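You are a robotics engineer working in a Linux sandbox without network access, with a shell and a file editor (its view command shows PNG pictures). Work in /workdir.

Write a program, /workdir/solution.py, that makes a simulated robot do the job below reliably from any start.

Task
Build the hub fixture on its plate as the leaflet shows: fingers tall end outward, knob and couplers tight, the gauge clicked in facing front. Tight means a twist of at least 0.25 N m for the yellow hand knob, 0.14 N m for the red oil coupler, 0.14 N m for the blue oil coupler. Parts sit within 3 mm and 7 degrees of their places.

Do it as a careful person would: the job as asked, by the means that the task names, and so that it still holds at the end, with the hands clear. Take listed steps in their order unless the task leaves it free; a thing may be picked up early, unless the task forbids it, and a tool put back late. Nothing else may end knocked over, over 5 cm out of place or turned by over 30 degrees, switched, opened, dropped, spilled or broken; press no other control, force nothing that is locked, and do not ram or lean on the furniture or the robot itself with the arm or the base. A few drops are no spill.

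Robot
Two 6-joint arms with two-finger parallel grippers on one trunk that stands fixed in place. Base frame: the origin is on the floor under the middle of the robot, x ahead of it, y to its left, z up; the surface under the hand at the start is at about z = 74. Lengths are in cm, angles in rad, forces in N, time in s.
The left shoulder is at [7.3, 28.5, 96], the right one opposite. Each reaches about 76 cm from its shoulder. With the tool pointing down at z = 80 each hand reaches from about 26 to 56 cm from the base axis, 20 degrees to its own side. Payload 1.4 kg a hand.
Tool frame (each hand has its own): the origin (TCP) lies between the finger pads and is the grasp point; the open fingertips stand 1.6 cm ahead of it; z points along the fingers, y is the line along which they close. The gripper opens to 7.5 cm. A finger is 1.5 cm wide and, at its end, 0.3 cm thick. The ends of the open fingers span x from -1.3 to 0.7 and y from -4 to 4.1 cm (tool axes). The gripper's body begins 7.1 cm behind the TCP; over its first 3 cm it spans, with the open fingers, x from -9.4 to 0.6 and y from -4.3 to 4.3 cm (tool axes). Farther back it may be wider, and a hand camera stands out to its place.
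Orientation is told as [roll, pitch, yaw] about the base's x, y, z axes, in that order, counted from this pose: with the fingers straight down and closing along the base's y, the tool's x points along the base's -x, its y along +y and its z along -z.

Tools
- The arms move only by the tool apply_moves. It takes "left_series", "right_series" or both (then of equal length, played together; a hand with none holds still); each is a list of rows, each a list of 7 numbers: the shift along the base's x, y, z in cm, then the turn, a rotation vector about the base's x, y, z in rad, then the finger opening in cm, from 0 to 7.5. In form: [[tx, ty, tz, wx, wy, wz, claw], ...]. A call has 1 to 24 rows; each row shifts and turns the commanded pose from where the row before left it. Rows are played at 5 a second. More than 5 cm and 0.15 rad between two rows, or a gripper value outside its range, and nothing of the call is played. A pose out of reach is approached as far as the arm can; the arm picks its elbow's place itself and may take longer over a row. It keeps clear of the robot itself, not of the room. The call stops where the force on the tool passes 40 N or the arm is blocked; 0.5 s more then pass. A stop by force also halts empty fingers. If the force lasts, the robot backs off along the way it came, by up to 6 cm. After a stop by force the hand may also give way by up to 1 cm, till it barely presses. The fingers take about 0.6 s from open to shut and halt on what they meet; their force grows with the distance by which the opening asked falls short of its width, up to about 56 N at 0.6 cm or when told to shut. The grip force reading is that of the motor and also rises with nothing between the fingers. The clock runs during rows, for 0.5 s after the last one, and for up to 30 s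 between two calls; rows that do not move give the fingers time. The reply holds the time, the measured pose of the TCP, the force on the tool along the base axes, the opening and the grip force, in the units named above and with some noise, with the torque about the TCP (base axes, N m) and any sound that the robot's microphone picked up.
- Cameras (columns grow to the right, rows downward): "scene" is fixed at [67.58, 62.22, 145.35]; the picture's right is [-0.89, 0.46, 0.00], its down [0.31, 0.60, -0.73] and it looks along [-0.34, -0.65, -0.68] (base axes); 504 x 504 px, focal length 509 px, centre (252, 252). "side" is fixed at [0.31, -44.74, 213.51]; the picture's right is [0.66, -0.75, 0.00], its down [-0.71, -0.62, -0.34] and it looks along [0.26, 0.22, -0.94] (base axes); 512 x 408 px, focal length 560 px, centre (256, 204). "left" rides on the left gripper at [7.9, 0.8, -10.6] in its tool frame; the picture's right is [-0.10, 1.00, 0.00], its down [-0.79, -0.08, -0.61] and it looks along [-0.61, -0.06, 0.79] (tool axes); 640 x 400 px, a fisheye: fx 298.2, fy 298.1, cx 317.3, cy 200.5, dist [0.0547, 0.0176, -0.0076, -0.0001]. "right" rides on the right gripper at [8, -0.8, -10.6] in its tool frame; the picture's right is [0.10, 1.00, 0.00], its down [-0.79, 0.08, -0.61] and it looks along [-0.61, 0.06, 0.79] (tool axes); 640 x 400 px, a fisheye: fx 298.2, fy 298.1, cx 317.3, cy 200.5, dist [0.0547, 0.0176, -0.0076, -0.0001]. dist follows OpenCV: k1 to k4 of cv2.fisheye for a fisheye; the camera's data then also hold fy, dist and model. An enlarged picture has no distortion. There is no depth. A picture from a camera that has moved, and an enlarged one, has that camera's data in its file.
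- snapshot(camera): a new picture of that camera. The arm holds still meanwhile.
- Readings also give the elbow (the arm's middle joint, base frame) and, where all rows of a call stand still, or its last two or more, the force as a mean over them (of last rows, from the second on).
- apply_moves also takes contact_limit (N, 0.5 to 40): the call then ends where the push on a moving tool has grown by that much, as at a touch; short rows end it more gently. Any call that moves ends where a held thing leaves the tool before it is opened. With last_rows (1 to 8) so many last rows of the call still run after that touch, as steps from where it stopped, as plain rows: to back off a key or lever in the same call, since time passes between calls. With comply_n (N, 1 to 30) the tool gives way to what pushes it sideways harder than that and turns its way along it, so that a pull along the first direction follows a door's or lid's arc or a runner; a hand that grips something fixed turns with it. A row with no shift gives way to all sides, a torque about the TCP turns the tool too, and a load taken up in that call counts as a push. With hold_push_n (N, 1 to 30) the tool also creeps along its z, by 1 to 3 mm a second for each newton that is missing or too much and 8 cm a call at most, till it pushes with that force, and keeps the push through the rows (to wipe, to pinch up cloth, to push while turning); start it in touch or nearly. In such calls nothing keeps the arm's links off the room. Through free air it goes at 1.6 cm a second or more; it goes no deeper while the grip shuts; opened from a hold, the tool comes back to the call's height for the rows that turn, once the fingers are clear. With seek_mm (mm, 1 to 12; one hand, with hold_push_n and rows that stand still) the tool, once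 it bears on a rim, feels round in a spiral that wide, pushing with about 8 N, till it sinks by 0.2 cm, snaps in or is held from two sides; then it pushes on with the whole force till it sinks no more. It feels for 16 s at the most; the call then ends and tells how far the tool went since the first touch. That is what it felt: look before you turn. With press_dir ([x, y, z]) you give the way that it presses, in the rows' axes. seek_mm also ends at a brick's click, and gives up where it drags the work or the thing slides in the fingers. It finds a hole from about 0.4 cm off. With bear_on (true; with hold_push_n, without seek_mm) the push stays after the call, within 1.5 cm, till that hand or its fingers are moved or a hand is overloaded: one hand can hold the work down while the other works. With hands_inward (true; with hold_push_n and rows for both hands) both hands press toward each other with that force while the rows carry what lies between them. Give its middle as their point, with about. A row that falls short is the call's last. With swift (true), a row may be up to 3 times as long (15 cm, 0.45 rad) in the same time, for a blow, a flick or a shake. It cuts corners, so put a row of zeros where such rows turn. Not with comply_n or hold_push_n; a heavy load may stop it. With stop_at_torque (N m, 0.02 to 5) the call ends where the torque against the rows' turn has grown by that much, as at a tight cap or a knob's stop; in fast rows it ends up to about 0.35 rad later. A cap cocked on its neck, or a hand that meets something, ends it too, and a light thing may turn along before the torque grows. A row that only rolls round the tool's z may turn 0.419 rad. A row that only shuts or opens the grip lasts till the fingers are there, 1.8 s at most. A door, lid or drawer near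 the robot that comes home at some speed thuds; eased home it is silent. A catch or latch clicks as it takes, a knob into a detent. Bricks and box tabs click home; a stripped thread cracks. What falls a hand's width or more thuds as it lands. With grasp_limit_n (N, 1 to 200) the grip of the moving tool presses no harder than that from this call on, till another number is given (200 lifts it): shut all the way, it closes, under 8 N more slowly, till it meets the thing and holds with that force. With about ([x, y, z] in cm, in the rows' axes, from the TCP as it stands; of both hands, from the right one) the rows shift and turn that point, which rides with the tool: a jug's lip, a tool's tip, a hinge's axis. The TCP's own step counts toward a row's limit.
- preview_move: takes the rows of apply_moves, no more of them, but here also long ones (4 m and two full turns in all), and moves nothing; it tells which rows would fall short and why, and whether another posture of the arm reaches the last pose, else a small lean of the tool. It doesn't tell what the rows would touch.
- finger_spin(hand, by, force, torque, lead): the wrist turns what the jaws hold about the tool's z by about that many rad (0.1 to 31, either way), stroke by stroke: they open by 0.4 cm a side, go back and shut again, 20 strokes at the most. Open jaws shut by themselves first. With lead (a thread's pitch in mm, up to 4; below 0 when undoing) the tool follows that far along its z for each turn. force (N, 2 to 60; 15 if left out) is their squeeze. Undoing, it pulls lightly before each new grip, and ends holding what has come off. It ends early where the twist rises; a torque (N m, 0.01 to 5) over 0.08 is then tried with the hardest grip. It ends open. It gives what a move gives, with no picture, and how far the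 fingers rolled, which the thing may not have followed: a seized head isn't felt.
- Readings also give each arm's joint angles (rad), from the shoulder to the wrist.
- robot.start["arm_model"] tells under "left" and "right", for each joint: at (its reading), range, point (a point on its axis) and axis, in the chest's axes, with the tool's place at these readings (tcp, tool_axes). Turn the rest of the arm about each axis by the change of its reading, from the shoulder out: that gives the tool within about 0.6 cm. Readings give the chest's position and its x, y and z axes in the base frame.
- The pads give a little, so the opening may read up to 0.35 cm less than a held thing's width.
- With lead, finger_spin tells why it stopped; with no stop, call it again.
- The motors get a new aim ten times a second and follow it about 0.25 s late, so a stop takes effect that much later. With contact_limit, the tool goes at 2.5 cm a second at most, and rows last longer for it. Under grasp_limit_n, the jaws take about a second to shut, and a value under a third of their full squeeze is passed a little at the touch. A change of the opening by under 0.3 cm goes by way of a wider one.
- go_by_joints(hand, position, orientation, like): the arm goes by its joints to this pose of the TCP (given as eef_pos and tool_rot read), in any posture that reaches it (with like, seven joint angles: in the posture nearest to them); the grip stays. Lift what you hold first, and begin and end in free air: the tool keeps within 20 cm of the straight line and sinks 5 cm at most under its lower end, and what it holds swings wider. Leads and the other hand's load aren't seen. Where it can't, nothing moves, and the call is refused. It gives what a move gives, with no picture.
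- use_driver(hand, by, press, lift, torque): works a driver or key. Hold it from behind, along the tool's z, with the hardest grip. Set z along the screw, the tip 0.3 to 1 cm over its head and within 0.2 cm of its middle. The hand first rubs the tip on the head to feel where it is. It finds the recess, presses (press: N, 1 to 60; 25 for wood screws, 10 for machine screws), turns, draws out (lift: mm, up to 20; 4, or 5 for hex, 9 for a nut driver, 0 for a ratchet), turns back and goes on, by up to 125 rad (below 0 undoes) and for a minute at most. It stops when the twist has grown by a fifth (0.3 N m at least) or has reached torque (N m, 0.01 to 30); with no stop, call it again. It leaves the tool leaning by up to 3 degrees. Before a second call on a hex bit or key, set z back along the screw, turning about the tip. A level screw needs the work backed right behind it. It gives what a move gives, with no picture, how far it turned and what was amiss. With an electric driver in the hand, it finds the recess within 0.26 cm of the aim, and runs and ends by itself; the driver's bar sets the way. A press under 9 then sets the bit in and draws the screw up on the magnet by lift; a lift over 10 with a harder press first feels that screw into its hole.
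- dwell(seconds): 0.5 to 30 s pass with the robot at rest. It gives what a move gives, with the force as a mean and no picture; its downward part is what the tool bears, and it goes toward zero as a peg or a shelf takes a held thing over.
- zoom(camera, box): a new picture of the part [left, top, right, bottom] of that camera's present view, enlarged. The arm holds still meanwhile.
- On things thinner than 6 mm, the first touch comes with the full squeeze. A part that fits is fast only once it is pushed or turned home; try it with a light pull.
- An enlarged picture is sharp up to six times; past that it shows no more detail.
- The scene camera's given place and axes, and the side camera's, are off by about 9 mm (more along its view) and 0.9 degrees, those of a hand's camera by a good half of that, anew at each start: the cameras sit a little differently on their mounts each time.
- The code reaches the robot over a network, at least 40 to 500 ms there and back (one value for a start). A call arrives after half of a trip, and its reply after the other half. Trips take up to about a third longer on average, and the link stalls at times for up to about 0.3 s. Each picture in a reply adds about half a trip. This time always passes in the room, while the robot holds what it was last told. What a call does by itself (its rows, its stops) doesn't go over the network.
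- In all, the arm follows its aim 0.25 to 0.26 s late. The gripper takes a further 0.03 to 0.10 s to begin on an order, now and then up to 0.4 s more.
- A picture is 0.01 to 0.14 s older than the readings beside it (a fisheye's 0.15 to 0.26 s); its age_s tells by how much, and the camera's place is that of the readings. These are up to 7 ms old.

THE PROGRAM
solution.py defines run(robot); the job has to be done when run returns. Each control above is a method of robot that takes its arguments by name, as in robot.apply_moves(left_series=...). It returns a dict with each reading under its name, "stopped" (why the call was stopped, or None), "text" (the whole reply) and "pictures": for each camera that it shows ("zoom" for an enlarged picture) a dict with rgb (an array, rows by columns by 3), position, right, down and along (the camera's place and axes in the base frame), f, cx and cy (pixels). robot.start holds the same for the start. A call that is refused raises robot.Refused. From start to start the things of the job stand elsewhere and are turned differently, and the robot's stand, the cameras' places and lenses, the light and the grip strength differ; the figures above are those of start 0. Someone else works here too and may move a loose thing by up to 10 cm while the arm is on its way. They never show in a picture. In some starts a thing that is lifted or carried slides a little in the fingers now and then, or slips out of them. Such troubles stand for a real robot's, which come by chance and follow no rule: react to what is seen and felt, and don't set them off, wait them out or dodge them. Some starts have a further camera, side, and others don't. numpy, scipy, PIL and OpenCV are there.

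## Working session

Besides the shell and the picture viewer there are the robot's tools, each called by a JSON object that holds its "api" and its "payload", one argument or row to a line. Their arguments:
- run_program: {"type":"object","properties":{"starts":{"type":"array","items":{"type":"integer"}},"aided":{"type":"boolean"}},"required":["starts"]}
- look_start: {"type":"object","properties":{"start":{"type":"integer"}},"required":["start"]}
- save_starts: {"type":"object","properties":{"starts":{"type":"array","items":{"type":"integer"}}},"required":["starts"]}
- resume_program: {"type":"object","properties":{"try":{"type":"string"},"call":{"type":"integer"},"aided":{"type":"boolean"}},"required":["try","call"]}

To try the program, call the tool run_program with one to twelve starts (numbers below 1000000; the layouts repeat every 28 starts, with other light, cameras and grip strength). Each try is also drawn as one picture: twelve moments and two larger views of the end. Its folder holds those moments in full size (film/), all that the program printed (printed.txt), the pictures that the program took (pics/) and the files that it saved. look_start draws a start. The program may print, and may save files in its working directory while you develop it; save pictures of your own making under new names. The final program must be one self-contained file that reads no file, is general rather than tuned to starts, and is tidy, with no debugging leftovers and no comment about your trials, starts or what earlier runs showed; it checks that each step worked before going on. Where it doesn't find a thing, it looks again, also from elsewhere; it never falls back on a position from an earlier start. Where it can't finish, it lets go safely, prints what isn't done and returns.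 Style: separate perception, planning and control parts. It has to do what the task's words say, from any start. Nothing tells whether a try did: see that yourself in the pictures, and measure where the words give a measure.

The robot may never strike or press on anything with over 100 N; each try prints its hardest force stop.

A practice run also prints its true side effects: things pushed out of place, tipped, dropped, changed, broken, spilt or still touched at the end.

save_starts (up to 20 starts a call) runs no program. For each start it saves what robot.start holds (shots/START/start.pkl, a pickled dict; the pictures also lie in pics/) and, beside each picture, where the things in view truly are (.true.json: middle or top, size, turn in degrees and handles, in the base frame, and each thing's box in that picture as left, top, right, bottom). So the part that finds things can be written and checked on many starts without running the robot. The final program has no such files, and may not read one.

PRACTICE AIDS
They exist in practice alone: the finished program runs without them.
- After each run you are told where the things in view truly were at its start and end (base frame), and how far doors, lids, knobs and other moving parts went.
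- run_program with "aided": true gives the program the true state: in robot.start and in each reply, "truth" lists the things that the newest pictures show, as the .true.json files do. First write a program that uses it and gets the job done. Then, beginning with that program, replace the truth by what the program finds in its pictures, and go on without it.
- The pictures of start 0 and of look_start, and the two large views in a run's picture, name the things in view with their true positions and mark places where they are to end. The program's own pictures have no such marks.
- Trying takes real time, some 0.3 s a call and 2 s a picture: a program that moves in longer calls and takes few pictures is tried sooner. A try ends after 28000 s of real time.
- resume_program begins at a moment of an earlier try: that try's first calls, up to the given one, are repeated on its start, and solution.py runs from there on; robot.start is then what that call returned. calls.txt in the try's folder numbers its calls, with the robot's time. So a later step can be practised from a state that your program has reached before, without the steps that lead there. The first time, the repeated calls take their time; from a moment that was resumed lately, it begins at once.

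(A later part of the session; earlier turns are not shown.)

View /workdir/runs/056_start172/film.png

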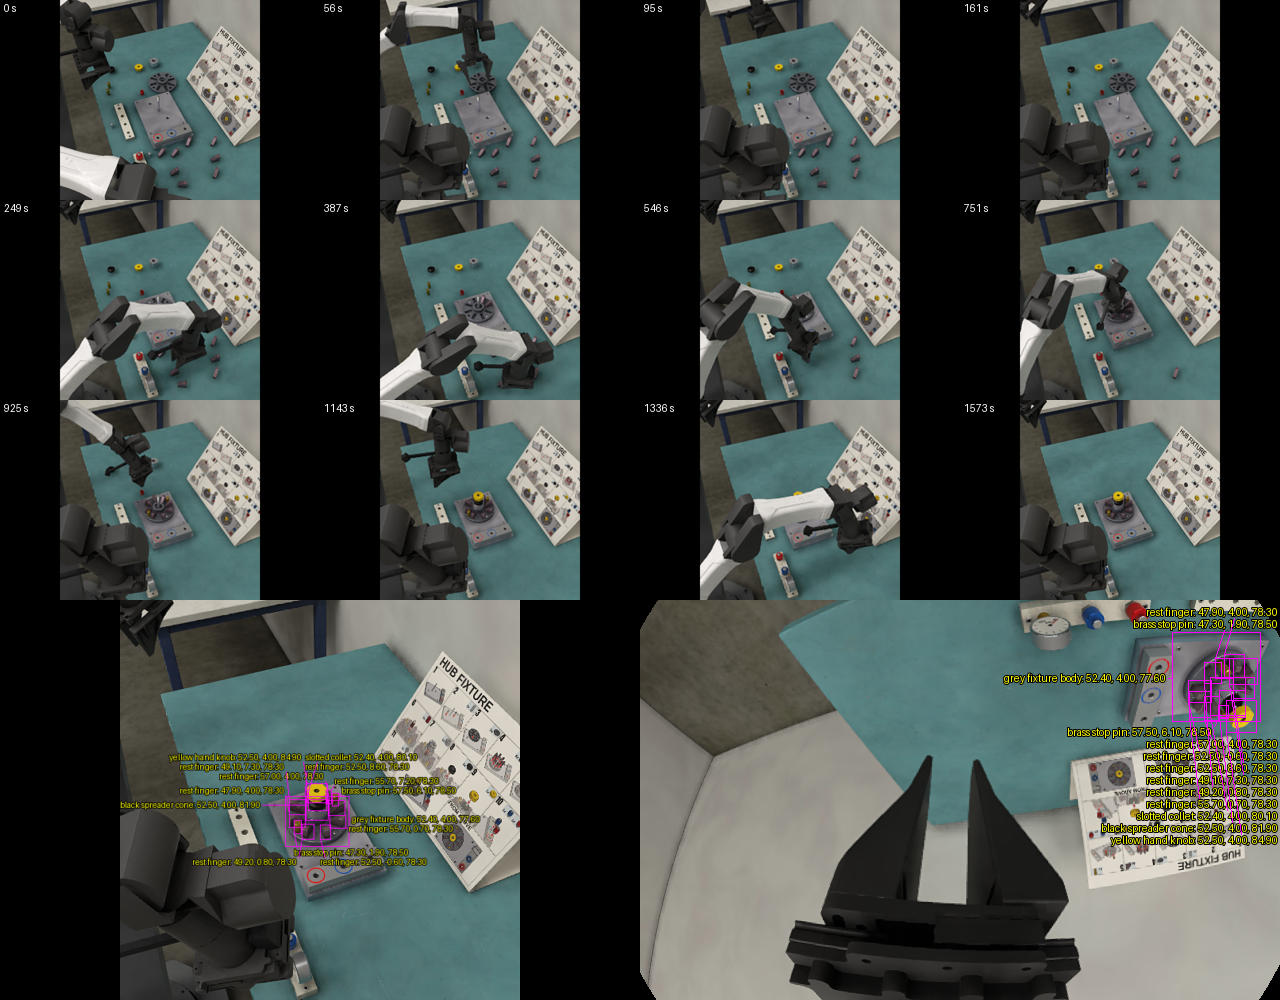

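```bash
cd /workdir && cat src/e_scene.py src/f_finding.py
```

```text
# =============================================================================
# The scene as far as it is known
# =============================================================================

class Thing:
    """A shape at its place in the room.

    A part also has a kind and a history: whether it has just been confirmed from above, the grips that have failed
    on it, the tool poses that did not get round it, and the spots where it was put down.
    """

    def __init__(self, shape, frame, kind=None):
        self.shape, self.kind, self.fitted, self.confirmed = shape, kind, False, False
        self.failed, self.blocked, self.landings = [], [], []
        self.move(frame)

    def distrust(self, grip, tool):
        """What it costs to try again something like that which has failed."""
        return (0.8 * sum(np.abs(failed - grip.tool).max() < 0.3 for failed in self.failed)
                + 1.0 * sum(abs(blocked[:3, 1] @ tool[:3, 1]) > 0.85 and np.linalg.norm((blocked - tool)[:3, 3]) < 4
                            for blocked in self.blocked))

    def move(self, frame):
        corners = carry(frame, self.shape.corners)
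        self.frame, self.back, self.low, self.high = frame, inverse(frame), corners.min(axis=0), corners.max(axis=0)

    @property
    def middle(self):
        return (self.low + self.high) / 2


class Scene:
    def __init__(self):
        self.fixed, self.parts = {"stand": Thing(STAND, np.eye(4))}, []

    @property
    def plate(self):
        return self.fixed["plate"].frame

    def set_plate(self, frame):
        """Put the plate at this pose, and the things around it where they belong on the bench."""
        self.fixed["plate"] = Thing(PLATE, frame)
        for name, (shape, x, y) in BENCH_PLAN.items():
            self.fixed[name] = Thing(shape, frame @ pose((x, y, -PLATE_THICKNESS)))

    def things(self, skip=()):
        return [thing for thing in [*self.fixed.values(), *self.parts] if thing not in skip]

    def assembly(self, frame):
        """The plate and the fitted parts as one shape in this frame, and the things that do not belong to it."""
        shape, members = Shape(1.0), [self.fixed["plate"]] + [part for part in self.parts if part.fitted]
        for member in members:
            shape.add(member.shape, inverse(frame) @ member.frame)
        return shape, self.outlines(members + [self.fixed["stand"]])

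    def grown(self, last):
        """The fixed things, and the fixture as it will be when the last part of this kind is due."""
        scene, kinds = Scene(), list(SEATS)
        scene.fixed = self.fixed
        scene.parts = [Thing(kind.shape, seat) for kind in kinds[:kinds.index(last) + 1]
                       for seat in self.plate @ SEATS[kind]][:-1]
        return scene

    def open_seats(self, kind):
        taken = [part.frame[:3, 3] for part in self.parts if part.kind is kind and part.fitted]
        return [seat for seat in self.plate @ SEATS[kind]
                if all(np.linalg.norm(seat[:3, 3] - place) > 1 for place in taken)]

    def level_at(self, view, pixel):
        """The height of the flat surface on which a part rests that shows at this pixel."""
        others = [part for part in self.parts if part.kind is not BODY or not part.fitted]
        others += [self.fixed["stand"], self.fixed["leaflet"]]
        for level in TABLE_Z + np.array([PLATE_THICKNESS + MANIFOLD_HEIGHT, PLATE_THICKNESS + DISC_HEIGHT, RACK_HEIGHT, 1.5]):
            below = view.on_level(pixel, level + 0.7) - 0.8 * UP
            if self.room(below[None], np.zeros(1), others) < 0:
                return level
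        return TABLE_Z

    def spitted(self, frame):
        """How far a part in this pose must rise to come well off the stud; zero if it is not on it."""
        x, y, z = carry(inverse(self.plate), frame[:3, 3])
        return STUD_HEIGHT + 1.5 - z if math.hypot(x, y) < 1.5 else 0.0

    def rack_seat(self, name):
        return self.fixed["rack"].frame @ pose((0, RACK_SEATS[name], RACK_HEIGHT))

    def loose(self, kind):
        return [part for part in self.parts if part.kind is kind and not part.fitted]

    def room(self, points, wanted, skip=(), enough=2.0):
        """The least distance from the points to anything, less what each wants; at most enough."""
        columns, things = np.ascontiguousarray(points.T), self.things(skip)
        low, high = (columns - wanted).min(axis=1), (columns + wanted).max(axis=1)
        room = min(enough, low[2] - TABLE_Z)
        lows, highs = np.array([thing.low for thing in things]), np.array([thing.high for thing in things])
        for thing in itertools.compress(things, np.maximum(lows - high, low - highs).max(axis=1) < room):
            near = outside_box(columns, thing.low, thing.high) < wanted + room
            if near.any():
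                room = thing.shape.room(thing.back[:3, :3] @ columns[:, near] + thing.back[:3, 3:], wanted[near], room)
        return room

    def outlines(self, skip=()):
        return [(thing.shape, thing.frame) for thing in self.things(skip)]

    def on_table(self, points, margin):
        local = carry(inverse(self.plate), points)[..., :2]
        return ((local > TABLE_SPAN[0] + margin) & (local < TABLE_SPAN[1] - margin)).all(axis=-1)

    def screens(self, view, point, skip=(), width=3.0):
        """The things that may stand between a camera and what lies within width of a point."""
        eye = view.frame[:3, 3]
        line = np.linspace(point, eye, 25)
        return [(thing.shape, thing.frame) for thing in self.things([*skip, self.fixed["stand"]])
                if np.maximum(thing.low - line, line - thing.high).max(axis=1).min() < width]

    def admit(self, match, perched=False):
        """Take in a part unless something else is in its place.

        One that is perched on the fixture may have sunk into a hole or, if it has a bore, slid onto the stud.
        """
        kind, frame = match.kind, match.frame
        core = carry(frame, kind.balance + 0.6 * (kind.skin - kind.balance))
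        core = core[core[:, 2] >= np.percentile(core[:, 2], 70 if perched else 0)]
        if self.room(core, np.zeros(len(core))) > 0 or perched and self.spitted(frame) and self.spitted(self.plate @ SEATS[kind][0]):
            self.parts.append(Thing(kind.shape, frame, kind))
            self.parts[-1].confirmed = perched

    def hidden(self, eye, points, skip=(), margin=0.1):
        hidden = np.zeros(len(points), bool)
        for thing in self.things(skip):
            hidden |= thing.shape.hides(carry(thing.back, eye), carry(thing.back, points), margin)
        return hidden


# =============================================================================
# Perception: finding the plate and the parts
# =============================================================================

def table_hues(view, earlier):
    """The table's colour in this camera, if the picture shows enough of it."""
    hues = view.hues[:, ::3, ::3]
    teal = (hues[0] > 0.18) & (np.abs(hues[1]) < 0.3) & (hues[2] > 3.8)
    return np.median(hues[:, teal], axis=1) if teal.mean() > 0.2 else earlier


def find_plate(view):
    """Fit the plate where a grey patch of its size lies amid the table's colour; gives the best fit."""
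    step, best = 0.5, Fit(None)
    grid = np.stack(np.meshgrid(np.arange(10, 90, step), np.arange(-60, 50, step), indexing="ij"), axis=-1)
    pixels = view.project(np.dstack([grid, np.full(grid.shape[:2], TABLE_Z + PLATE_THICKNESS)]))
    paint = np.where(view.cover([], 3), 0, view.paint("steel") - view.paint("table"))
    plan = view.sample(paint.astype(np.float32), pixels) * view.inside(pixels)
    inner, outer = (cv2.boxFilter(plan, -1, (round(width / step), round(depth / step)), normalize=False)
                    for depth, width in ((17, 26), (24, 33)))
    scores = 2 * inner - outer
    middle = grid[np.unravel_index(scores.argmax(), scores.shape)]
    for yaw in (0, -0.1, 0.1):
        guess = upright(*middle, TABLE_Z + PLATE_THICKNESS, yaw) @ pose((0, 4, 0))
        fit = fit_shape(view, PLATE, slide_shape(view, PLATE, guess, 2.5)[0], [2, 2, 2, 0.06, 0.06, 0.1],
                        (16, 12, 8, 4, 3))
        best = max(best, fit, key=lambda fit: fit.support)
    return best


def measure_mount(view, tool):
    """Learn from the gripper's fingers in the picture how the camera sits on the hand."""
    view.screens, linkage = [], view.linkage
    fit = fit_shape(view, finger_outline(view.gap), tool, [0.6] * 3 + [0.008] * 3, (40, 24, 16, 8, 4, 3))
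    note(view, "mount", [(finger_outline(view.gap), fit.frame)], fit.support)  #D
    if fit.support > 0.6:
        mount = inverse(fit.frame) @ view.frame
        slopes = np.stack([twist_of(mount @ twist(-step) @ inverse(mount)) for step in 1e-4 * np.eye(6)], 1) / 1e-4
        linkage.mount_seen = twist_of(inverse(linkage.told_mount) @ mount)
        linkage.mount_information = 0.3 * slopes.T @ fit.information @ slopes


def stiffness_in(frame, spreads):
    """A prior for a twist in this frame, from spreads along and about the axes that the frame is given in."""
    axes = np.kron(np.eye(2), frame[:3, :3])
    return axes.T @ np.diag(np.array(spreads) ** -2.0) @ axes


def level_stiffness(frame, shift, height, lean, yaw):
    return stiffness_in(frame, [shift, shift, height, lean, lean, yaw])


def reaches_for(view, point, distance):
    """How far in pixels to look for edges, round by round, when a shape may be off by the distance."""
    return [reach for reach in (48, 24, 12, 6) if reach < distance * view.scale_at(point)] + [4, 3]


def shown_share(view, kind, frame, others):
    """How much of a part's upper half neither the hand nor the other things hide."""
    points = carry(inverse(view.frame) @ frame, kind.skin[kind.skin[:, 2] >= kind.middle[2]])
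    return np.mean(view.inside(view.pixels(points)) & ~view.screened(points, others, 0.0))


def fit_held(view, kind, held, ray, others=()):
    """Fit a part between the pads.

    It may sit farther along the ray on which it was seen, have slid down, or have swung about the line of closing.
    """
    tool, best, most = view.linkage.tool(view.joints), None, -np.inf
    stiffness = stiffness_in(held, [1, 1, 1, 0.006, 0.025, 0.01])
    doubts = np.vstack([0.06 * np.eye(3), 0.1 * (tool @ held)[2, :3], 0.35 * ray @ held[:3, :3]])
    stiffness[:3, :3] = np.linalg.inv(doubts.T @ doubts)
    starts = [(0, deep) for deep in (0, 0.35, -0.35, 0.7)] + [(slide, 0) for slide in (0.2, -0.2, 0.4, -0.4, 0.65, 0.9)]
    for swing in (0, -0.15, 0.15, -0.3, 0.3, -0.5, 0.5, -0.7, 0.7):
        for slide, deep in starts:
            prior = shifted(tool @ turned(held, about_y(swing), TIP), -slide * UP)
            fit = fit_shape(view, kind.shape, shifted(prior, deep * tool[:3, :3] @ ray), stiffness, others=others, prior=prior)
            worth = fit.support - 0.12 * abs(slide) - 0.1 * abs(deep) - 0.15 * bool(swing)
            if worth > most:
                best, most = fit, worth
        if most > 0.6:
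            break
    return best


def fit_resting(view, kind, frame, level, others):
    """Fit a part that is near this pose and rests on a level, which settles how far it is from the camera."""
    ray = unit(frame[:3, 3] - view.frame[:3, 3])
    prior = shifted(frame, (level - carry(frame, kind.skin)[:, 2].min()) * ray / min(ray[2], -0.2))
    fits = [fit_shape(view, kind.shape, shifted(prior, shift * unit(ray * (1, 1, 0))),
                      level_stiffness(prior, 0.3, 0.02, 0.01, 0.015), (6, 4, 3), others, prior)
            for shift in (0, -0.25, 0.25, -0.5, 0.5)]
    return max(fits, key=lambda fit: fit.support - 0.1 * np.linalg.norm((fit.frame - prior)[:3, 3]))


def fit_cocked(view, kind, seat, others):
    """Fit a part that has not sunk squarely into its seat."""
    best = Fit(seat)
    for about, degrees in itertools.product((about_y, about_x), (8, -8, 16, -16, 24, -24)):
        guess = seat @ pose(0.5 * UP, about(degrees * DEG)) @ pose(-0.5 * UP)
        guess = shifted(guess, (seat[2, 3] - carry(guess, kind.skin)[:, 2].min()) * UP)
        fit = fit_shape(view, kind.shape, guess, level_stiffness(guess, 0.12, 0.2, 0.05, 0.03),
                        reaches_for(view, seat[:3, 3], 0.45), others)
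        best = max(best, fit, key=lambda fit: fit.support * (fit.count > 20))
    return best


def lookalikes(scene, colour, skip=()):
    """The known things that may show this colour."""
    vivid = colour in ("yellow", "red", "blue", "pink")
    return [(thing.shape, thing.frame) for thing in scene.things(skip) if not vivid or thing is scene.fixed.get("leaflet")
            or thing.kind and colour in (thing.kind.colour, {GAUGE: "yellow", FINGER: "pink"}.get(thing.kind))]


def unexplained(view, scene, colour, skip=()):
    """The paint of a colour, undecided where the hand or a known thing that may have this colour is."""
    margin = round(max(3, 0.35 * view.scale_at(view.on_level(view.centre, TABLE_Z))))
    return np.where(view.cover(lookalikes(scene, colour, skip), margin), np.float32(0.5), view.paint(colour))


Match = collections.namedtuple("Match", "score support kind frame seen")
NO_MATCH = Match(0.0, 0.0, None, None, None)
SURE = 0.56


def by_score(match):
    return match.score


def credible(match):
    """Whether a match will do for a part that is expected there."""
    return match.score > SURE - 0.06 or match.support > 0.6


def judge(view, kind, fit, paint):
    """How well a fitted part suits a picture, from 0 to 1: by its edges and its colour, and by its edges alone."""
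    shown = min(1.0, fit.count / (0.3 * len(kind.shape.points)))
    (inside, around), decided = (filling(view, image, kind.coloured(fit.frame))[:, 0]
                                 for image in (paint, (paint != 0.5).astype(np.float32)))
    return shown * (fit.support + inside - around) / (1 + max(0.2, decided.mean())), shown * fit.support


def match_part(view, scene, kind, guesses, radius, paint, skip=(), give=0.08):
    """The best fit of the best few of the guessed resting poses.

    The camera is never quite as high as it is read, so the part may be seen over or under its rest by about give.
    """
    others = scene.screens(view, guesses[0][:3, 3], skip, kind.radius + radius)
    slid = sorted((slide_shape(view, kind.shape, guess, radius, others, True, paint, kind.coloured(guess))
                   for guess in guesses), key=lambda entry: -entry[1])
    best, reaches = NO_MATCH, reaches_for(view, guesses[0][:3, 3], 0.45)
    for guess, _ in slid[:4]:
        spin = 0.001 if kind.period == ROUND and abs(guess[2, 2]) > 0.99 else 0.15
        fit = fit_shape(view, kind.shape, guess, level_stiffness(guess, 0.3 + give, give, 0.003, spin), reaches, others)
        rest = shifted(fit.frame, (guess - fit.frame)[2, 3] * UP)
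        best = max(best, Match(*judge(view, kind, fit, paint), kind, rest, fit.frame), key=by_score)
    spin = turn_by_holes(view, best.seen) if best.kind is BODY else None
    return best if spin is None else best._replace(frame=best.frame @ spin, seen=best.seen @ spin)


def rematch(view, scene, part):
    """Match a known part near where it was."""
    paint = unexplained(view, scene, part.kind.colour, [part])
    return match_part(view, scene, part.kind, [part.frame], 1.3, paint, [part], 0.25)


def match_anew(view, scene, part, match):
    """This match of a known part, or a clearly better one that finds it turned or fallen."""
    if match.score > 0.78:
        return match
    other = identify(view, scene, view.project(part.middle), [part.kind], [part])
    log("  other", match.score, other.score, lean_of(other.frame) / DEG if other.kind else 0)  #D
    return other if other.score > match.score + (0.02 if rests_alike(other, part) else 0.08) else match


def match_tumbled(views, scene, kind, guess, skip=()):
    """Find a part that may lie or lean in any way near a guessed pose, in views from different sides."""
    point = carry(guess, kind.middle)
    sights = [(view, unexplained(view, scene, kind.colour, skip), scene.screens(view, point, skip, kind.radius + 2))
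              for view in views]

    def slid(frame, step, steps):
        shifts, middle = step * ball(steps, 3), carry(frame, kind.middle)
        scores = sum(suits(view, *seen_edges(view, kind.shape, inverse(view.frame) @ frame)[1:3],
                           view.project(middle + shifts) - view.project(middle),
                           max(1, round(0.35 * step * view.scale_at(point))), paint, kind.coloured(frame))
                     for view, paint, _ in sights)
        return scores.max(), shifted(frame, shifts[scores.argmax()])

    def ranked(frames, step, steps):
        return [frame for _, frame in sorted((slid(frame, step, steps) for frame in frames), key=lambda entry: -entry[0])]

    def nudged(frame):
        middle = carry(frame, kind.middle)
        for axis in np.eye(3):
            frame = ranked([turned(frame, turn(sign * 9 * DEG * axis), middle) for sign in (0, 1, -1)], 0.17, 1)[0]
        return frame

    def fitted(frame):
        for swing, off in ((0.15, 0.7), (0.08, 0.4), (0.005, 0.4)):
            fits = [fit_shape(view, kind.shape, frame, [0.25] * 3 + [swing] * 3, reaches_for(view, point, off), others)
                    for view, _, others in sights]
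            frame = agreed(frame, fits)
        marks = [judge(view, kind, fit, paint) for fit, (view, paint, _) in zip(fits, sights)]
        return Match(*np.average(marks, axis=0, weights=[fit.count + 1 for fit in fits]), kind, kind.squared(frame), frame)

    rests = [shifted(rest, -carry(rest, kind.middle)) for rest in (*kind.rests(True), *kind.rests(False))]
    frames = ranked([shifted(attitude, point) for attitude in (*kind.attitudes(), *rests)], 0.4, 4)
    frames = ranked(map(nudged, frames[:20 + len(frames) // 10]), 0.1, 1)
    best = max(map(fitted, [guess] + frames[:12]), key=by_score)
    rest = kind.settled(best.frame, scene.level_at(views[0], views[0].project(carry(best.frame, kind.middle))))
    settled = rest[2, :3] @ best.frame[2, :3] > 0.99 and abs(((rest - best.frame) @ np.r_[kind.middle, 1])[2]) < 0.5
    return best._replace(frame=rest) if settled else best


def rests_alike(match, part):
    return match.kind is not None and match.frame[2, :3] @ part.frame[2, :3] > 0.95


def hole_at(view, frame, hole):
    """How much darker a spot of the body's top is than what is round it, and the radius of the dark patch."""
    radii, angles = np.arange(0.025, 0.9, 0.05), np.arange(24) * 15 * DEG
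    rings = np.dstack([hole + radii[:, None, None] * np.c_[np.cos(angles), np.sin(angles)], np.full((18, 24), DISC_HEIGHT)])
    points, eye = carry(inverse(view.frame) @ frame, rings), carry(inverse(frame), view.frame[:3, 3])
    pixels = view.pixels(points)
    if (not view.inside(pixels).all() or view.screened(points[-1]).any()
            or BODY.shape.hides(eye, rings[-1] + 0.15 * UP, 0.1).any()):
        return None
    reds = view.sample(view.tone, pixels)[..., 0]
    around, core = np.median(reds[-2:]), np.median(reds[4:8])
    return around - core, 0.4 + 0.05 * (reds[8:15] < (around + core) / 2).mean(axis=1).sum()


def turn_by_holes(view, frame):
    """The body's pockets look alike after each eighth of a turn; its wide dowel holes and its pin holes tell which."""
    def evidence(candidate):
        holes = zip((1, 1, -1, -1), (hole_at(view, candidate, hole) for hole in DOWEL_HOLES + PIN_HOLES))
        return sum(0.3 + sign * (hole[1] - 0.54) if hole[0] > 0.12 else -0.3 for sign, hole in holes if hole)

    spins = [upright(0, 0, 0, eighths * 45 * DEG) for eighths in (0, 1, -1, 2)]
    log("holes", [round(float(evidence(frame @ spin)), 3) for spin in spins])  #D
    return max(spins, key=lambda spin: evidence(frame @ spin) + 0.04 * (spin is spins[0]))


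def rests_at(view, scene, pixel, kind, standing):
    """The resting poses of a kind whose middle shows at the pixel."""
    if standing and kind.name in RACK_SEATS:
        seats = [scene.rack_seat(kind.name), *scene.open_seats(kind)]
        return [seat for seat in seats
                if np.linalg.norm(view.on_level(pixel, carry(seat, kind.middle)[2]) - carry(seat, kind.middle)) < 2.5]
    level = scene.level_at(view, pixel)
    return [shifted(rest, (*view.on_level(pixel, level + carry(rest, kind.middle)[2])[:2], level))
            for rest in kind.rests(standing)]


def seeds(view, scene, colour, free, reach):
    """The innermost pixel and the area in cm2 of each patch of a colour in the free part of the picture."""
    paint = (view.paint(colour) > 0.7) & free
    _, labels, stats, _ = cv2.connectedComponentsWithStats(paint.astype(np.uint8))
    depth = cv2.distanceTransform(np.pad(paint, 1).astype(np.uint8), cv2.DIST_L2, 3)[1:-1, 1:-1]
    for index in np.flatnonzero(stats[1:, cv2.CC_STAT_AREA] >= 12) + 1:
        left, top, width, height, area = stats[index]
        window = np.s_[top:top + height, left:left + width]
        inner = np.where(labels[window] == index, depth[window], 0)
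        rows, columns = np.nonzero(inner >= 0.8 * inner.max())
        pixel = np.array([left + columns[len(rows) // 2], top + rows[len(rows) // 2]], float)
        point = view.on_level(pixel, TABLE_Z + 2)
        if (inner.max() > 1.5 and view.inside(pixel, 6) and scene.on_table(point, 0.3)
                and np.linalg.norm(point - view.frame[:3, 3]) < reach):
            yield pixel, area / view.scale_at(point) ** 2


def identify(view, scene, pixel, kinds, skip=(), radius=0.0):
    """The kind and the resting pose that explain best what is at this pixel, or within a radius (cm) of it."""
    best = NO_MATCH
    for standing, kind in itertools.product((True, False), kinds):
        rests = rests_at(view, scene, pixel, kind, standing) if standing or best.score < 0.78 else []
        if rests:
            paint = unexplained(view, scene, kind.colour, skip)
            match = match_part(view, scene, kind, rests, max(radius, 0.6 * kind.radius + 1.0), paint, skip)
            best = max(best, match._replace(score=match.score - 0.05 * (not standing)), key=by_score)
    return best


def strange_patches(view, scene, kinds, reach):
    """Patches within reach of the camera that nothing known explains, each with the kinds that it may be of."""
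    for colour in ("yellow", "red", "blue", "mauve", "black", "steel"):
        telltale = "pink" if colour == "mauve" else colour
        if any(kind.colour == colour for kind in kinds):
            free = ~view.cover(lookalikes(scene, telltale), 4)
            for pixel, area in sorted(seeds(view, scene, telltale, free, reach), key=lambda seed: -seed[1]):
                if not view.cover(lookalikes(scene, telltale), 3)[int(pixel[1]), int(pixel[0])]:
                    yield pixel, [kind for kind in kinds if kind.colour == colour
                                  and 0.25 * kind.radius ** 2 < area < 5 * kind.radius * max(kind.radius, kind.height)]


def find_leaflet(views, scene):
    """The leaflet's pose, from where behind the plate no view shows bare table."""
    step = 0.5
    grid = np.stack(np.meshgrid(np.arange(0, 50, step), np.arange(-60, 60, step), indexing="ij"), axis=-1)
    points = carry(scene.plate, np.dstack([grid, np.full(grid.shape[:2], -PLATE_THICKNESS)]))
    bare = np.zeros(grid.shape[:2], np.float32)
    for view in views:
        pixels = view.project(points)
        near = view.inside(pixels) & (np.linalg.norm(points - view.frame[:3, 3], axis=2) < 60)
        bare += near * view.sample(view.paint("table"), pixels)
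        view.forget()
    bare, best = np.minimum(bare / 2, 1), (-np.inf, None)
    rim = np.array([(0, y, -1, 0) for y in range(-20, 21)]
                   + [(x, 20.5 * sign, 0, sign) for x in range(1, 14) for sign in (1, -1)])
    spots = grid[16:60, 60:180].reshape(-1, 2)
    for yaw in np.arange(-24, 25, 2) * DEG:
        inner, outer = ((spots[:, None] + (rim[:, :2] + side * rim[:, 2:]) @ about_z(yaw)[:2, :2].T - grid[0, 0]) / step
                        for side in (-0.8, 0.8))
        scores = (View.sample(bare, outer[..., ::-1]) - View.sample(bare, inner[..., ::-1])).mean(axis=1)
        best = max(best, (scores.max(), upright(*spots[scores.argmax()], -PLATE_THICKNESS, yaw)),
                   key=lambda entry: entry[0])
    log("leaflet", best[0], best[1][:2, 3], yaw_of(best[1]) / DEG)  #D
    return scene.plate @ best[1] if best[0] > 0.4 else None
```

```bash
cd /workdir && cat src/b_models.py src/c_linkage.py
```

```text
# =============================================================================
# Models: the hand, the bench, the fixture and its parts
# =============================================================================

TABLE_Z, STAND_EDGE = 74.0, 16.0
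OPEN = 7.5
PLATE_THICKNESS, MANIFOLD_HEIGHT, STUD_HEIGHT, RACK_HEIGHT = 2.0, 2.5, 9.4, 2.0
DISC_HEIGHT, BOSS_HEIGHT, POCKET_DEPTH, POCKET_MIDDLE = 1.6, 3.2, 1.0, 4.59
DOWEL_HOLES = [(2.105, -5.081), (-2.105, 5.081)]
PIN_HOLES = [(5.081, 2.105), (-5.081, -2.105)]
PORTS = {"red coupler": (-5.8, -14.5), "blue coupler": (0.0, -14.5), "gauge": (5.8, -14.5)}
RACK_SEATS = {"red coupler": 6.1, "blue coupler": 0.0, "gauge": -6.1}


def finger_outline(gap):
    """The edges of both of the gripper's fingers that stand out in the hand's camera."""
    shape = Shape(0.17)
    for sign in (1, -1):
        tip, knee, root, inner_tip, heel, back = (np.array([x, sign * (y + gap / 2), z]) for x, y, z in (
            (0.532, 0.268, 1.642), (0.508, 0.78, -1.127), (0.573, 2.46, -5.267),
            (0.321, 0.015, 1.806), (-1.29, -0.021, 0.844), (-4.426, 0.18, -2.721)))
        for start, end in ((tip, knee), (knee, root), (inner_tip, heel), (heel, back), (tip, inner_tip)):
            shape.line(0.92 * start + 0.08 * end, 0.08 * start + 0.92 * end)
    return shape


@functools.lru_cache(maxsize=96)
def hand_shape(gap):
    """Fingers, gripper body and wrist in the tool frame."""
    shape = Shape(1.0)
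    sections = [(1.8, 0.1, 0.5, 0.27), (0.84, -1.3, 0.55, 0.43), (-1.13, -3.05, 0.55, 0.8),
                (-2.72, -4.45, 0.57, 1.45), (-4.9, -7.4, 0.6, 2.35), (-5.6, -9.4, 0.6, 2.5), (-7.1, -9.4, 0.6, 2.5)]
    for sign in (1, -1):
        loops = [[(back, sign * gap / 2, z), (front, sign * gap / 2, z), (front, sign * (gap / 2 + thick), z),
                  (back, sign * (gap / 2 + thick), z)] for z, back, front, thick in sections]
        for lower, upper in zip(loops, loops[1:]):
            shape.prism(lower, upper)
    shape.box(-9.4, 0.6, -4.3, 4.3, -8.7, -6.9).box(-9.0, -4.4, -3.5, 3.5, -11.3, -8.7)
    return shape.lathe((3.0, -19.0), (3.0, -8.7), frame=pose((-4.4, 0, 0)))


@functools.lru_cache(maxsize=64)
def hand_skin(gap):
    """Points on the hand and its camera, and the room that each of them should keep."""
    side = [(8.75, -9.8), (10.3, -11.8), (8.45, -13.2), (6.95, -11.2)]
    camera = Shape(1.0).prism(*([(x, y, z) for x, z in side] for y in (-2.1, 2.1))).box(-1.5, 7.5, -1.3, 1.3, -12.4, -11.2)
    points = np.vstack([solid.skin(0.35 if solid.corners[:, 2].min() > -3 else 0.8)
                        for solid in hand_shape(gap).solids + camera.solids])
    if gap <= 1.5:
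        points = np.vstack([points, points[np.abs(points[:, 1] - gap / 2) < 0.01] * (1, 0, 1)])
    return points, np.interp(np.linalg.norm(points, axis=1), (2.5, 7, 14), (0.1, 0.3, 0.7))


def plate_shape():
    """The origin is the foot of the stud, x points away from the robot."""
    shape = Shape(0.4).box(-8.5, 8.5, -17, 9, -PLATE_THICKNESS, 0).box(-8, 8, -16.5, -12.5, 0, MANIFOLD_HEIGHT)
    shape.lathe((0.493, 0), (0.493, STUD_HEIGHT), rims=False).ring(0.395, STUD_HEIGHT)
    for x, y in DOWEL_HOLES:
        shape.ring(0.64, 0, upright(x, y, 0))
    for x, y in itertools.product((-7.3, 7.3), (-10, 7.8)):
        shape.ring(0.215, 0.125, upright(x, y, 0))
    for name, (x, y) in PORTS.items():
        for radius in (0.51,) if name == "gauge" else (0.52, 1.5, 1.82):
            shape.ring(radius, MANIFOLD_HEIGHT, upright(x, y, 0))
    return shape


def rack_shape(half_width, half_length, height, screws, holes=()):
    shape = Shape(0.4).box(-half_width, half_width, -half_length, half_length, 0, height)
    for sign in (1, -1):
        shape.ring(0.215, height + 0.12, upright(0, sign * screws, 0))
        for y in holes:
            shape.ring(0.54, height, upright(0, sign * y, 0))
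    return shape


def bar_shape(section, half_length):
    """A long bar along y, in pieces that stay convex in a fisheye's picture."""
    shape, cuts = Shape(5.0), np.linspace(-half_length, half_length, math.ceil(half_length / 7) + 1)
    for ends in zip(cuts, cuts[1:]):
        shape.prism(*([(x, y, z) for x, z in section] for y in ends))
    return shape


def stand_shape():
    """The robot's own beam with the two shoulders on it, in the base frame."""
    shape = bar_shape([(-20, 80.5), (STAND_EDGE, 80.5), (STAND_EDGE, 86), (-20, 86)], 42.5)
    for y in (-30, 30):
        shape.lathe((5.8, 86), (5.8, 104), frame=pose((6, y, 0)))
    return shape


def leaflet_shape(half_width):
    """The origin is the middle of its front edge."""
    return bar_shape([(0, 0), (13.5, 26.5), (19, 0)], half_width)


def body_shape():
    shape = Shape(0.25).lathe((6.71, 0), (6.8, 0.09), (6.8, DISC_HEIGHT - 0.09), (6.71, DISC_HEIGHT))
    shape.lathe((2.4, DISC_HEIGHT), (2.4, BOSS_HEIGHT - 0.08), (2.32, BOSS_HEIGHT)).ring(1.54, BOSS_HEIGHT)
    for index in range(8):
        shape.loop(carry(upright(0, 0, DISC_HEIGHT, index * 45 * DEG),
                         [(2.98, -0.625, 0), (6.2, -0.625, 0), (6.2, 0.625, 0), (2.98, 0.625, 0)]))
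    for holes, radius in ((DOWEL_HOLES, 0.63), (PIN_HOLES, 0.54)):
        for x, y in holes:
            shape.ring(radius, DISC_HEIGHT, upright(x, y, 0))
    return shape


def finger_shape():
    """The tall end lies toward +x."""
    side = [(-1.55, 0), (1.55, 0), (1.55, 3.4), (0.48, 3.4), (-1.55, 1.52)]
    return Shape(0.14).prism(*([(x, y, z) for x, z in side] for y in (-0.59, 0.59)))


def knob_shape():
    corners = [(radius * math.cos(angle), radius * math.sin(angle)) for lobe in range(8)
               for radius, angle in ((2.075, (45 * lobe - 7.5) * DEG), (2.075, (45 * lobe + 7.5) * DEG),
                                     (1.975, (45 * lobe + 22.5) * DEG))]
    shape = Shape(0.15).lathe((0.9, 0), (0.9, 0.4), rims=False).lathe((1.99, 0.4), (1.99, 1.8), rims=False)
    return shape.ring(0.54, 1.8).loop([(x, y, 0.4) for x, y in corners]).loop([(x, y, 1.8) for x, y in corners])


def coupler_shape():
    """The origin lies under the hexagon; the threaded stem hangs below it."""
    shape = Shape(0.13).lathe((1.19, 0.85), (1.19, 2.68), (1.09, 2.78)).lathe((0.58, 2.78), (0.58, 3.6))
    return shape.lathe((1.25, 0), (1.25, 0.85), rims=False, walls=False).lathe((0.48, -0.9), (0.48, 0))


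def gauge_shape():
    """The origin lies under the brass neck, the dial faces -x."""
    case = pose((0, 0, 4.1), about_y(math.pi / 2))
    shape = Shape(0.18).lathe((2.38, -1.05), (2.48, -0.95), (2.48, 0.9), (2.38, 1.0), frame=case)
    shape.ring(2.19, -1.05, case).ring(0.21, -1.08, case)
    return shape.lathe((0.85, 0), (0.85, 1.8), rims=False).ring(0.85, 0).lathe((0.48, -1.2), (0.48, 0))


ROUND, FULL = 0.0, 2 * math.pi
CLOSINGS = np.array([(0.0, 1.0, 0.0), (1.0, 0.0, 0.0)])


class Kind:
    """A sort of part: its shape, the turn about z after which it is the same again, and how it is held.

    The pads close along its y or, across that, along its x, and find it so wide. Each purchase tells at which x
    they take it when it stands, down to which z they reach, and what that costs.
    """

    def __init__(self, name, shape, colour, period, widths, purchases, force, weight=0.3, flips=False, mirrors=False):
        self.name, self.shape, self.colour, self.period = name, shape, colour, period
        self.widths, self.purchases, self.force, self.flips, self.mirrors = widths, purchases, force, flips, mirrors
        self.weight, corners = weight, shape.corners
        self.radius, self.height = np.linalg.norm(corners[:, :2], axis=1).max(), corners[:, 2].max()
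        self.middle = np.array([0, 0, self.height / 2])
        self.skin = np.vstack([solid.skin(0.8) for solid in shape.solids])
        self.balance = np.average([solid.centroid for solid in shape.solids], axis=0,
                                  weights=[solid.volume for solid in shape.solids])

    def coloured(self, frame):
        """The corners of what shows the part's own colour; polished sides mirror the table instead."""
        corners = carry(frame, self.shape.solids[0].corners if self.name in RACK_SEATS else self.shape.corners)
        return corners[corners[:, 2] > corners[:, 2].mean()] if self.mirrors else corners

    def tipped(self, across, degrees):
        """The pose on the ground, with the middle over the origin, when it is tipped about a line of closing."""
        tip = turn(degrees * DEG * CLOSINGS[across])
        return pose((*-(tip @ self.middle)[:2], -(self.shape.corners @ tip[2]).min()), tip)

    def basins(self):
        """Each way to rest: the line and the degrees of its tip, and how far it may be off and still sink back."""
        basins = []
        for across in (0, 1) if self.period == FULL else (0,):
            heights = [carry(self.tipped(across, degrees), self.balance)[2] for degrees in range(360)]
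            for degrees in range(-140 if self.period == FULL else 0, 91 if self.flips or self.period == FULL else 181):
                back, forth = (next(step for step in range(360) if heights[(degrees + sign * (step + 1)) % 360]
                                    <= heights[(degrees + sign * step) % 360]) for sign in (-1, 1))
                if back and forth and (back + forth > 20 or not degrees):
                    basins.append((across, degrees, -back, forth))
        return basins

    def rests(self, standing):
        """Poses in which it can stand as it is to be fitted, or else rest otherwise, with its middle over the origin."""
        for across, degrees, _, _ in self.basins:
            if standing == (degrees == 0) and (degrees or not across):
                period = self.period if degrees % 180 == 0 else math.pi if self.flips else FULL
                for yaw in np.arange(0, max(period, 0.01), min(20 * DEG, 0.8 / self.radius)):
                    yield upright(0, 0, 0, yaw) @ self.tipped(across, degrees)

    def attitudes(self):
        """Poses that come near each way in which it can be turned in the air, with its middle at the origin."""
        step = (22.5 if self.period > 1 else 15) * DEG
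        for tip in np.arange(0, (0.51 if self.flips else 1.01) * math.pi, step):
            yaws = np.linspace(0, FULL, max(1, round(FULL * math.sin(tip) / step)), endpoint=False)
            for yaw, spin in itertools.product(yaws, np.arange(0, max(self.period, 0.01), step)):
                yield pose(rotation=about_z(yaw) @ about_y(tip) @ about_z(spin)) @ pose(-self.middle)

    def squared(self, frame):
        """The same pose, turned about the part's own axis so that its y lies as level as its symmetry allows."""
        spin = math.atan2(-frame[2, 1], -frame[2, 0])
        return frame @ upright(0, 0, 0, spin - wrap(spin, self.period) if self.period else spin)

    def settled(self, frame, level):
        """The rest on this level that is nearest to a pose."""
        rest = max((self.tipped(*basin[:2]) for basin in self.basins), key=lambda rest: rest[2, :3] @ frame[2, :3])
        return upright(*carry(frame, self.middle)[:2], level, yaw_of(frame @ inverse(rest))) @ rest

    @functools.lru_cache(maxsize=None)
    def face(self, across):
        """The points of its middle plane at which it has its full width between the pads."""
        steps = np.arange(-3, 7, 0.125)
        points = np.array([side * CLOSINGS[1 - across] + z * UP for side in steps for z in steps])
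        half = (np.ptp(self.shape.corners @ CLOSINGS[across]) / 2 - 0.075) * CLOSINGS[across]
        inside = [np.min([solid.distance(points + sign * half) for solid in self.shape.solids], axis=0) < 0
                  for sign in (1, -1)]
        return points[inside[0] & inside[1]]


DOWEL = Kind("dowel", Shape(0.1).lathe((0.48, 0), (0.6, 0.12), (0.6, 2.68), (0.48, 2.8)),
             "steel", ROUND, (1.2, 1.2), [(0, 1.62, 0), (0.35, 1.62, 1.0), (-0.35, 1.62, 1.0), (0, 2.1, 1.2)], 30,
             flips=True, mirrors=True)
BODY = Kind("body", body_shape(), "steel", math.pi, (4.8, 4.8), [(0, 1.85, 0)], 200, 6.0)
FINGER = Kind("finger", finger_shape(), "mauve", FULL, (1.18, 3.1), [(0.4, 1.35, 0), (0.9, 2.0, 0.35), (1.0, 2.4, 0.7)], 200, 0.7)
PIN = Kind("pin", Shape(0.12).lathe((0.4, 0), (0.48, 0.08), (0.48, 0.87))
           .lathe((0.6, 0.87), (0.695, 0.97), (0.695, 3.58), (0.575, 3.7)),
           "yellow", ROUND, (1.39, 1.39), [(0, 1.9, 0), (0, 2.6, 0.6)], 30)
SPRING = Kind("spring", Shape(0.1).lathe((0.85, 0), (0.85, 2.2)).ring(0.555, 2.2),
              "red", ROUND, (1.7, 1.7), [(0, 0.65, 0), (0.35, 0.65, 0.8), (-0.35, 0.65, 0.8), (0, 1.15, 1.3)], 30, flips=True)
COLLET = Kind("collet", Shape(0.16).lathe((1.49, 0), (1.49, 0.88)).lathe((2.3, 0.88), (2.3, 3.4)).ring(1.025, 3.4),
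              "steel", ROUND, (4.6, 4.6), [(0, 1.7, 0)], 30, 1.5, mirrors=True)
CONE = Kind("cone", Shape(0.15).lathe((0.9, 0), (1.9, 1.15), (1.9, 2.05), (1.4, 2.4)).ring(0.59, 2.4),
            "black", ROUND, (3.8, 3.8), [(0, 1.15, 0)], 25, 0.8, mirrors=True)
KNOB = Kind("knob", knob_shape(), "yellow", 45 * DEG, (4.13, 4.13), [(0, 0.35, 0)], 200)
RED_COUPLER = Kind("red coupler", coupler_shape(), "red", ROUND, (2.5, 2.5), [(0, 0.9, 0)], 200, 0.7)
BLUE_COUPLER = Kind("blue coupler", coupler_shape(), "blue", ROUND, (2.5, 2.5), [(0, 0.9, 0)], 200, 0.7)
GAUGE = Kind("gauge", gauge_shape(), "steel", FULL, (4.96, 2.05), [(0, 3.1, 0)], 200, 1.5)

PLATE = plate_shape()
RACK = rack_shape(1.6, 9.35, RACK_HEIGHT, 8.2)
SPARE_RACK = rack_shape(1.8, 9.55, 1.5, 8.75, (2.25, 6.75))
LEAFLET = leaflet_shape(20.7)
STAND = stand_shape()
BENCH_PLAN = {"rack": (RACK, -14.85, -25.55), "spare rack": (SPARE_RACK, -15.55, 0.75),
              "leaflet": (leaflet_shape(38), 15, 0)}
TABLE_SPAN = np.array([(-23.4, -68.0), (45.5, 60.5)])


DOWEL_DEPTH, PIN_DEPTH, RECESS_FLOOR = 1.4, 0.9, 2.4
SEATS = {
    DOWEL: [pose((x, y, -DOWEL_DEPTH)) for x, y in DOWEL_HOLES],
    BODY: [pose()],
    FINGER: [upright(0, 0, DISC_HEIGHT - POCKET_DEPTH, index * 45 * DEG) @ pose((POCKET_MIDDLE, 0, 0))
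             for index in (0, 1, 7, 2, 6, 3, 5, 4)],
    PIN: [pose((x, y, DISC_HEIGHT - PIN_DEPTH)) for x, y in PIN_HOLES],
    SPRING: [pose((0, 0, RECESS_FLOOR))],
    COLLET: [pose((0, 0, RECESS_FLOOR))],
    CONE: [pose((0, 0, 4.7))],
    KNOB: [pose((0, 0, 7.1))],
    **{kind: [pose((*PORTS[kind.name], MANIFOLD_HEIGHT))] for kind in (RED_COUPLER, BLUE_COUPLER, GAUGE)}}
RIMS = {DOWEL: [DOWEL_DEPTH], BODY: [STUD_HEIGHT, 2.8 - DOWEL_DEPTH], FINGER: [POCKET_DEPTH], PIN: [PIN_DEPTH],
        SPRING: [STUD_HEIGHT - RECESS_FLOOR], COLLET: [STUD_HEIGHT - RECESS_FLOOR, SPRING.height, BOSS_HEIGHT - RECESS_FLOOR],
        CONE: [STUD_HEIGHT - 4.7], KNOB: [STUD_HEIGHT - 7.1], RED_COUPLER: [0.9], BLUE_COUPLER: [0.9], GAUGE: [1.2]}
TIGHT, PITCH = {KNOB: 0.25, RED_COUPLER: 0.14, BLUE_COUPLER: 0.14}, 0.15
FASTENED = [*TIGHT, GAUGE]
COUNTS = {kind: len(seats) for kind, seats in SEATS.items()}


# =============================================================================
# The arm's linkage, and what its readings leave out
# =============================================================================

TOOL_DOWN = np.diag([-1.0, 1.0, -1.0])
UPPER_ARM, FOREARM, FOREARM_BEND = 26.4, math.hypot(24.5, 6), math.atan2(6, 24.5)
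WRIST_LINK, WRIST_TO_TCP = 7.42, np.array([4.4, 0.0, 16.61])
JOINT_LOW = np.array([-2.0, -1.53, FOREARM_BEND + 0.25, -1.535, 0.04, -2.059])
JOINT_HIGH = np.array([2.2, 2.05, 2.9, 1.535, 3.10, 2.059])
JOINT_STIFFNESS = np.array([80.0, 80.0, 80.0, 10.0, 10.0, 10.0])
JOINT_MIDDLE = np.array([0.03, 0.55, 1.63, 0.96, 1.57, 0.05])

OFFSETS, GAINS, PLAY, FOOT, MOUNT = slice(0, 6), slice(6, 12), slice(12, 14), slice(14, 20), slice(20, 26)
ERROR_SPREAD = np.r_[0.015, 0.01, 0.015, 0.06, 0.04, 0.05, [0.008] * 6, 0.003, 0.003,
                     0.2, 0.2, 0.2, 0.005, 0.008, 0.001, 0.5, 0.5, 0.7, [0.008] * 3]
UNEXPLAINED = np.array([0.05] * 3 + [0.002] * 3)


class Linkage:
    """Maps joint readings to the pose that the robot tells, and to the pose that the tool truly has.

    However crooked the wrist is, the readings are trimmed so that the TCP is about right in the middle of its range.
    The more they are trimmed, the less straight the elbow may be for them to be trusted.
    """

    def __init__(self, side, told_mount):
        self.mirror = 1.0 if side == "right" else -1.0
        self.shoulder = np.array([6.0, -30.0 * self.mirror, 96.0])
        self.told_mount = told_mount
        self.mount_information, self.mount_seen = np.zeros((6, 6)), np.zeros(6)
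        self.adopt(np.zeros(len(ERROR_SPREAD)))

    def adopt(self, errors):
        self.errors = errors
        self.mount = self.told_mount @ twist(errors[MOUNT])
        self.trim = (self.told_pose(JOINT_MIDDLE) - self.told_pose(JOINT_MIDDLE + errors[OFFSETS]))[:3, 3]
        self.foot = turned(pose(self.trim + errors[FOOT][:3]), turn(errors[FOOT][3:]), self.told_pose(JOINT_MIDDLE)[:3, 3])
        self.unfoot = inverse(self.foot)
        self.straightest = FOREARM_BEND + 0.42 * math.sqrt(np.linalg.norm(self.trim) if self.trim.any() else 2.4)

    def told_pose(self, joints):
        upper, fore, link = joints[1], joints[1] + joints[2] - FOREARM_BEND, joints[1:4].sum()
        out = 2 + UPPER_ARM * math.sin(upper) + FOREARM * math.sin(fore) + WRIST_LINK * math.sin(link)
        up = UPPER_ARM * math.cos(upper) + FOREARM * math.cos(fore) + WRIST_LINK * math.cos(link)
        heading = about_z(self.mirror * joints[0])
        rotation = (heading @ about_y(link - math.pi) @ about_x(self.mirror * (math.pi / 2 - joints[4]))
                    @ about_z(-self.mirror * joints[5]) @ TOOL_DOWN)
        return pose(self.shoulder + heading @ (out, 0, up) + rotation @ WRIST_TO_TCP, rotation)

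    def told_joints(self, tool):
        """The joints for a told pose; an arm that is too short comes out stretched."""
        x, y, z = tool[:3, 3] - tool[:3, :3] @ WRIST_TO_TCP - self.shoulder
        heading = math.atan2(y, x)
        wrist = about_z(-heading) @ tool[:3, :3] @ TOOL_DOWN
        pitch, roll = math.atan2(wrist[0, 2], wrist[2, 2]), math.asin(min(1, max(-1, -wrist[1, 2])))
        out, up = math.hypot(x, y) - 2 + WRIST_LINK * math.sin(pitch), z + WRIST_LINK * math.cos(pitch)
        fold = (out * out + up * up - UPPER_ARM ** 2 - FOREARM ** 2) / (2 * UPPER_ARM * FOREARM)
        fold = math.acos(min(1, max(-1, fold)))
        upper = math.atan2(out, up) - math.atan2(FOREARM * math.sin(fold), UPPER_ARM + FOREARM * math.cos(fold))
        elbow = fold + FOREARM_BEND
        return np.array([self.mirror * heading, upper, elbow, pitch + math.pi - upper - elbow,
                         math.pi / 2 - self.mirror * roll, -self.mirror * math.atan2(wrist[1, 0], wrist[1, 1])])

    def limbs(self, joints):
        """Middles of balls of about 5 cm radius that hold the forearm and the wrist."""
        upper, fore, link = (np.array([math.sin(angle), 0, math.cos(angle)])
                             for angle in (joints[1], joints[1] + joints[2] - FOREARM_BEND, joints[1:4].sum()))
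        balls = [UPPER_ARM * upper + share / 3 * FOREARM * fore for share in range(4)]
        balls += [balls[3] + WRIST_LINK * link + back * np.array([-link[2], 0, link[0]]) for back in (0, 5)]
        return self.shoulder + (np.array(balls) + (2, 0, 0)) @ about_z(self.mirror * joints[0]).T

    def give(self, joints, point, force):
        """How far the joint commands must lead for a point of the tool to exert a force (N)."""
        here = carry(self.told_pose(joints), point)
        levers = np.array([carry(self.told_pose(joints + step), point) - here for step in 1e-4 * np.eye(6)]) / 1e-2
        return levers @ force / JOINT_STIFFNESS

    def _slack(self, joints):
        """How far each joint truly stands from its reading; the wrist's play follows the hand's weight."""
        pitch, roll = joints[1:4].sum() - math.pi, joints[4] - math.pi / 2
        loads = np.array([math.sin(pitch), math.sin(roll) * math.cos(pitch)])
        slack = self.errors[OFFSETS] + self.errors[GAINS] * (joints - JOINT_MIDDLE)
        slack[3:5] += self.errors[PLAY] * np.tanh(loads / 0.05)
        return slack

    def tool(self, joints):
        return self.foot @ self.told_pose(joints + self._slack(joints))

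    def camera(self, joints):
        return self.tool(joints) @ self.mount

    def joints(self, tool):
        """The readings at which the tool truly has this pose."""
        true = self.told_joints(self.unfoot @ tool)
        return true - self._slack(true - self._slack(true - self.errors[OFFSETS]))

    def margin(self, joints):
        """How far the nearest joint is from its end. The trim brings the wrist's pitch nearer to it than it reads."""
        upper = about_z(self.mirror * joints[0]) @ (math.sin(joints[1]), 0, math.cos(joints[1]))
        pitch = joints[3] + self.trim @ upper / (FOREARM * max(0.25, math.sin(joints[2] - FOREARM_BEND)))
        return min((joints - JOINT_LOW).min(), (JOINT_HIGH - joints).min(), JOINT_HIGH[3] - pitch)


class Sighting:
    """The plate's pose in a hand camera's frame, with the joint readings at that moment."""

    def __init__(self, linkage, joints, local, information):
        self.linkage, self.joints, self.local = linkage, joints, local
        doubt = np.linalg.inv(information + 1e-3 * np.eye(6)) + np.diag(UNEXPLAINED ** 2)
        self.weight = np.linalg.cholesky(np.linalg.inv(doubt)).T

    def miss(self, plate):
        return self.weight @ twist_of(inverse(self.linkage.camera(self.joints) @ self.local) @ plate)


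def calibrate(linkages, sightings, plate, rounds=3):
    """Adjust the linkages' errors and the plate's place until all sightings agree; gives the plate."""
    size, nudge = len(ERROR_SPREAD), 1e-5
    for _ in range(rounds):
        normal, pull = 1e-3 * np.eye(len(linkages) * size + 3), np.zeros(len(linkages) * size + 3)
        for index, linkage in enumerate(linkages):
            own, errors = np.arange(index * size, (index + 1) * size), linkage.errors
            normal[own, own] += ERROR_SPREAD ** -2
            pull[own] -= errors / ERROR_SPREAD ** 2
            normal[np.ix_(own[MOUNT], own[MOUNT])] += linkage.mount_information
            pull[own[MOUNT]] += linkage.mount_information @ (linkage.mount_seen - errors[MOUNT])
            seen = [sighting for sighting in sightings if sighting.linkage is linkage]
            if not seen:
                continue
            misses = np.array([sighting.miss(plate) for sighting in seen])
            columns = []
            for step in nudge * np.eye(size + 3):
                linkage.adopt(errors + step[:size])
                moved = plate @ upright(step[-3], step[-2], 0, step[-1])
                columns.append((np.array([sighting.miss(moved) for sighting in seen]) - misses).ravel() / nudge)
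            linkage.adopt(errors)
            squares = (misses ** 2).sum(axis=1)
            weights = np.repeat(1 / (1 + squares / max(12, 2 * np.median(squares))), 6)
            slopes, used = np.array(columns), np.r_[own, -3, -2, -1]
            normal[np.ix_(used, used)] += (slopes * weights) @ slopes.T
            pull[used] -= (slopes * weights) @ misses.ravel()
        step = np.linalg.solve(normal, pull)
        for index, linkage in enumerate(linkages):
            linkage.adopt(linkage.errors + step[index * size:(index + 1) * size])
        plate = plate @ upright(step[-3], step[-2], 0, step[-1])
    return plate
```

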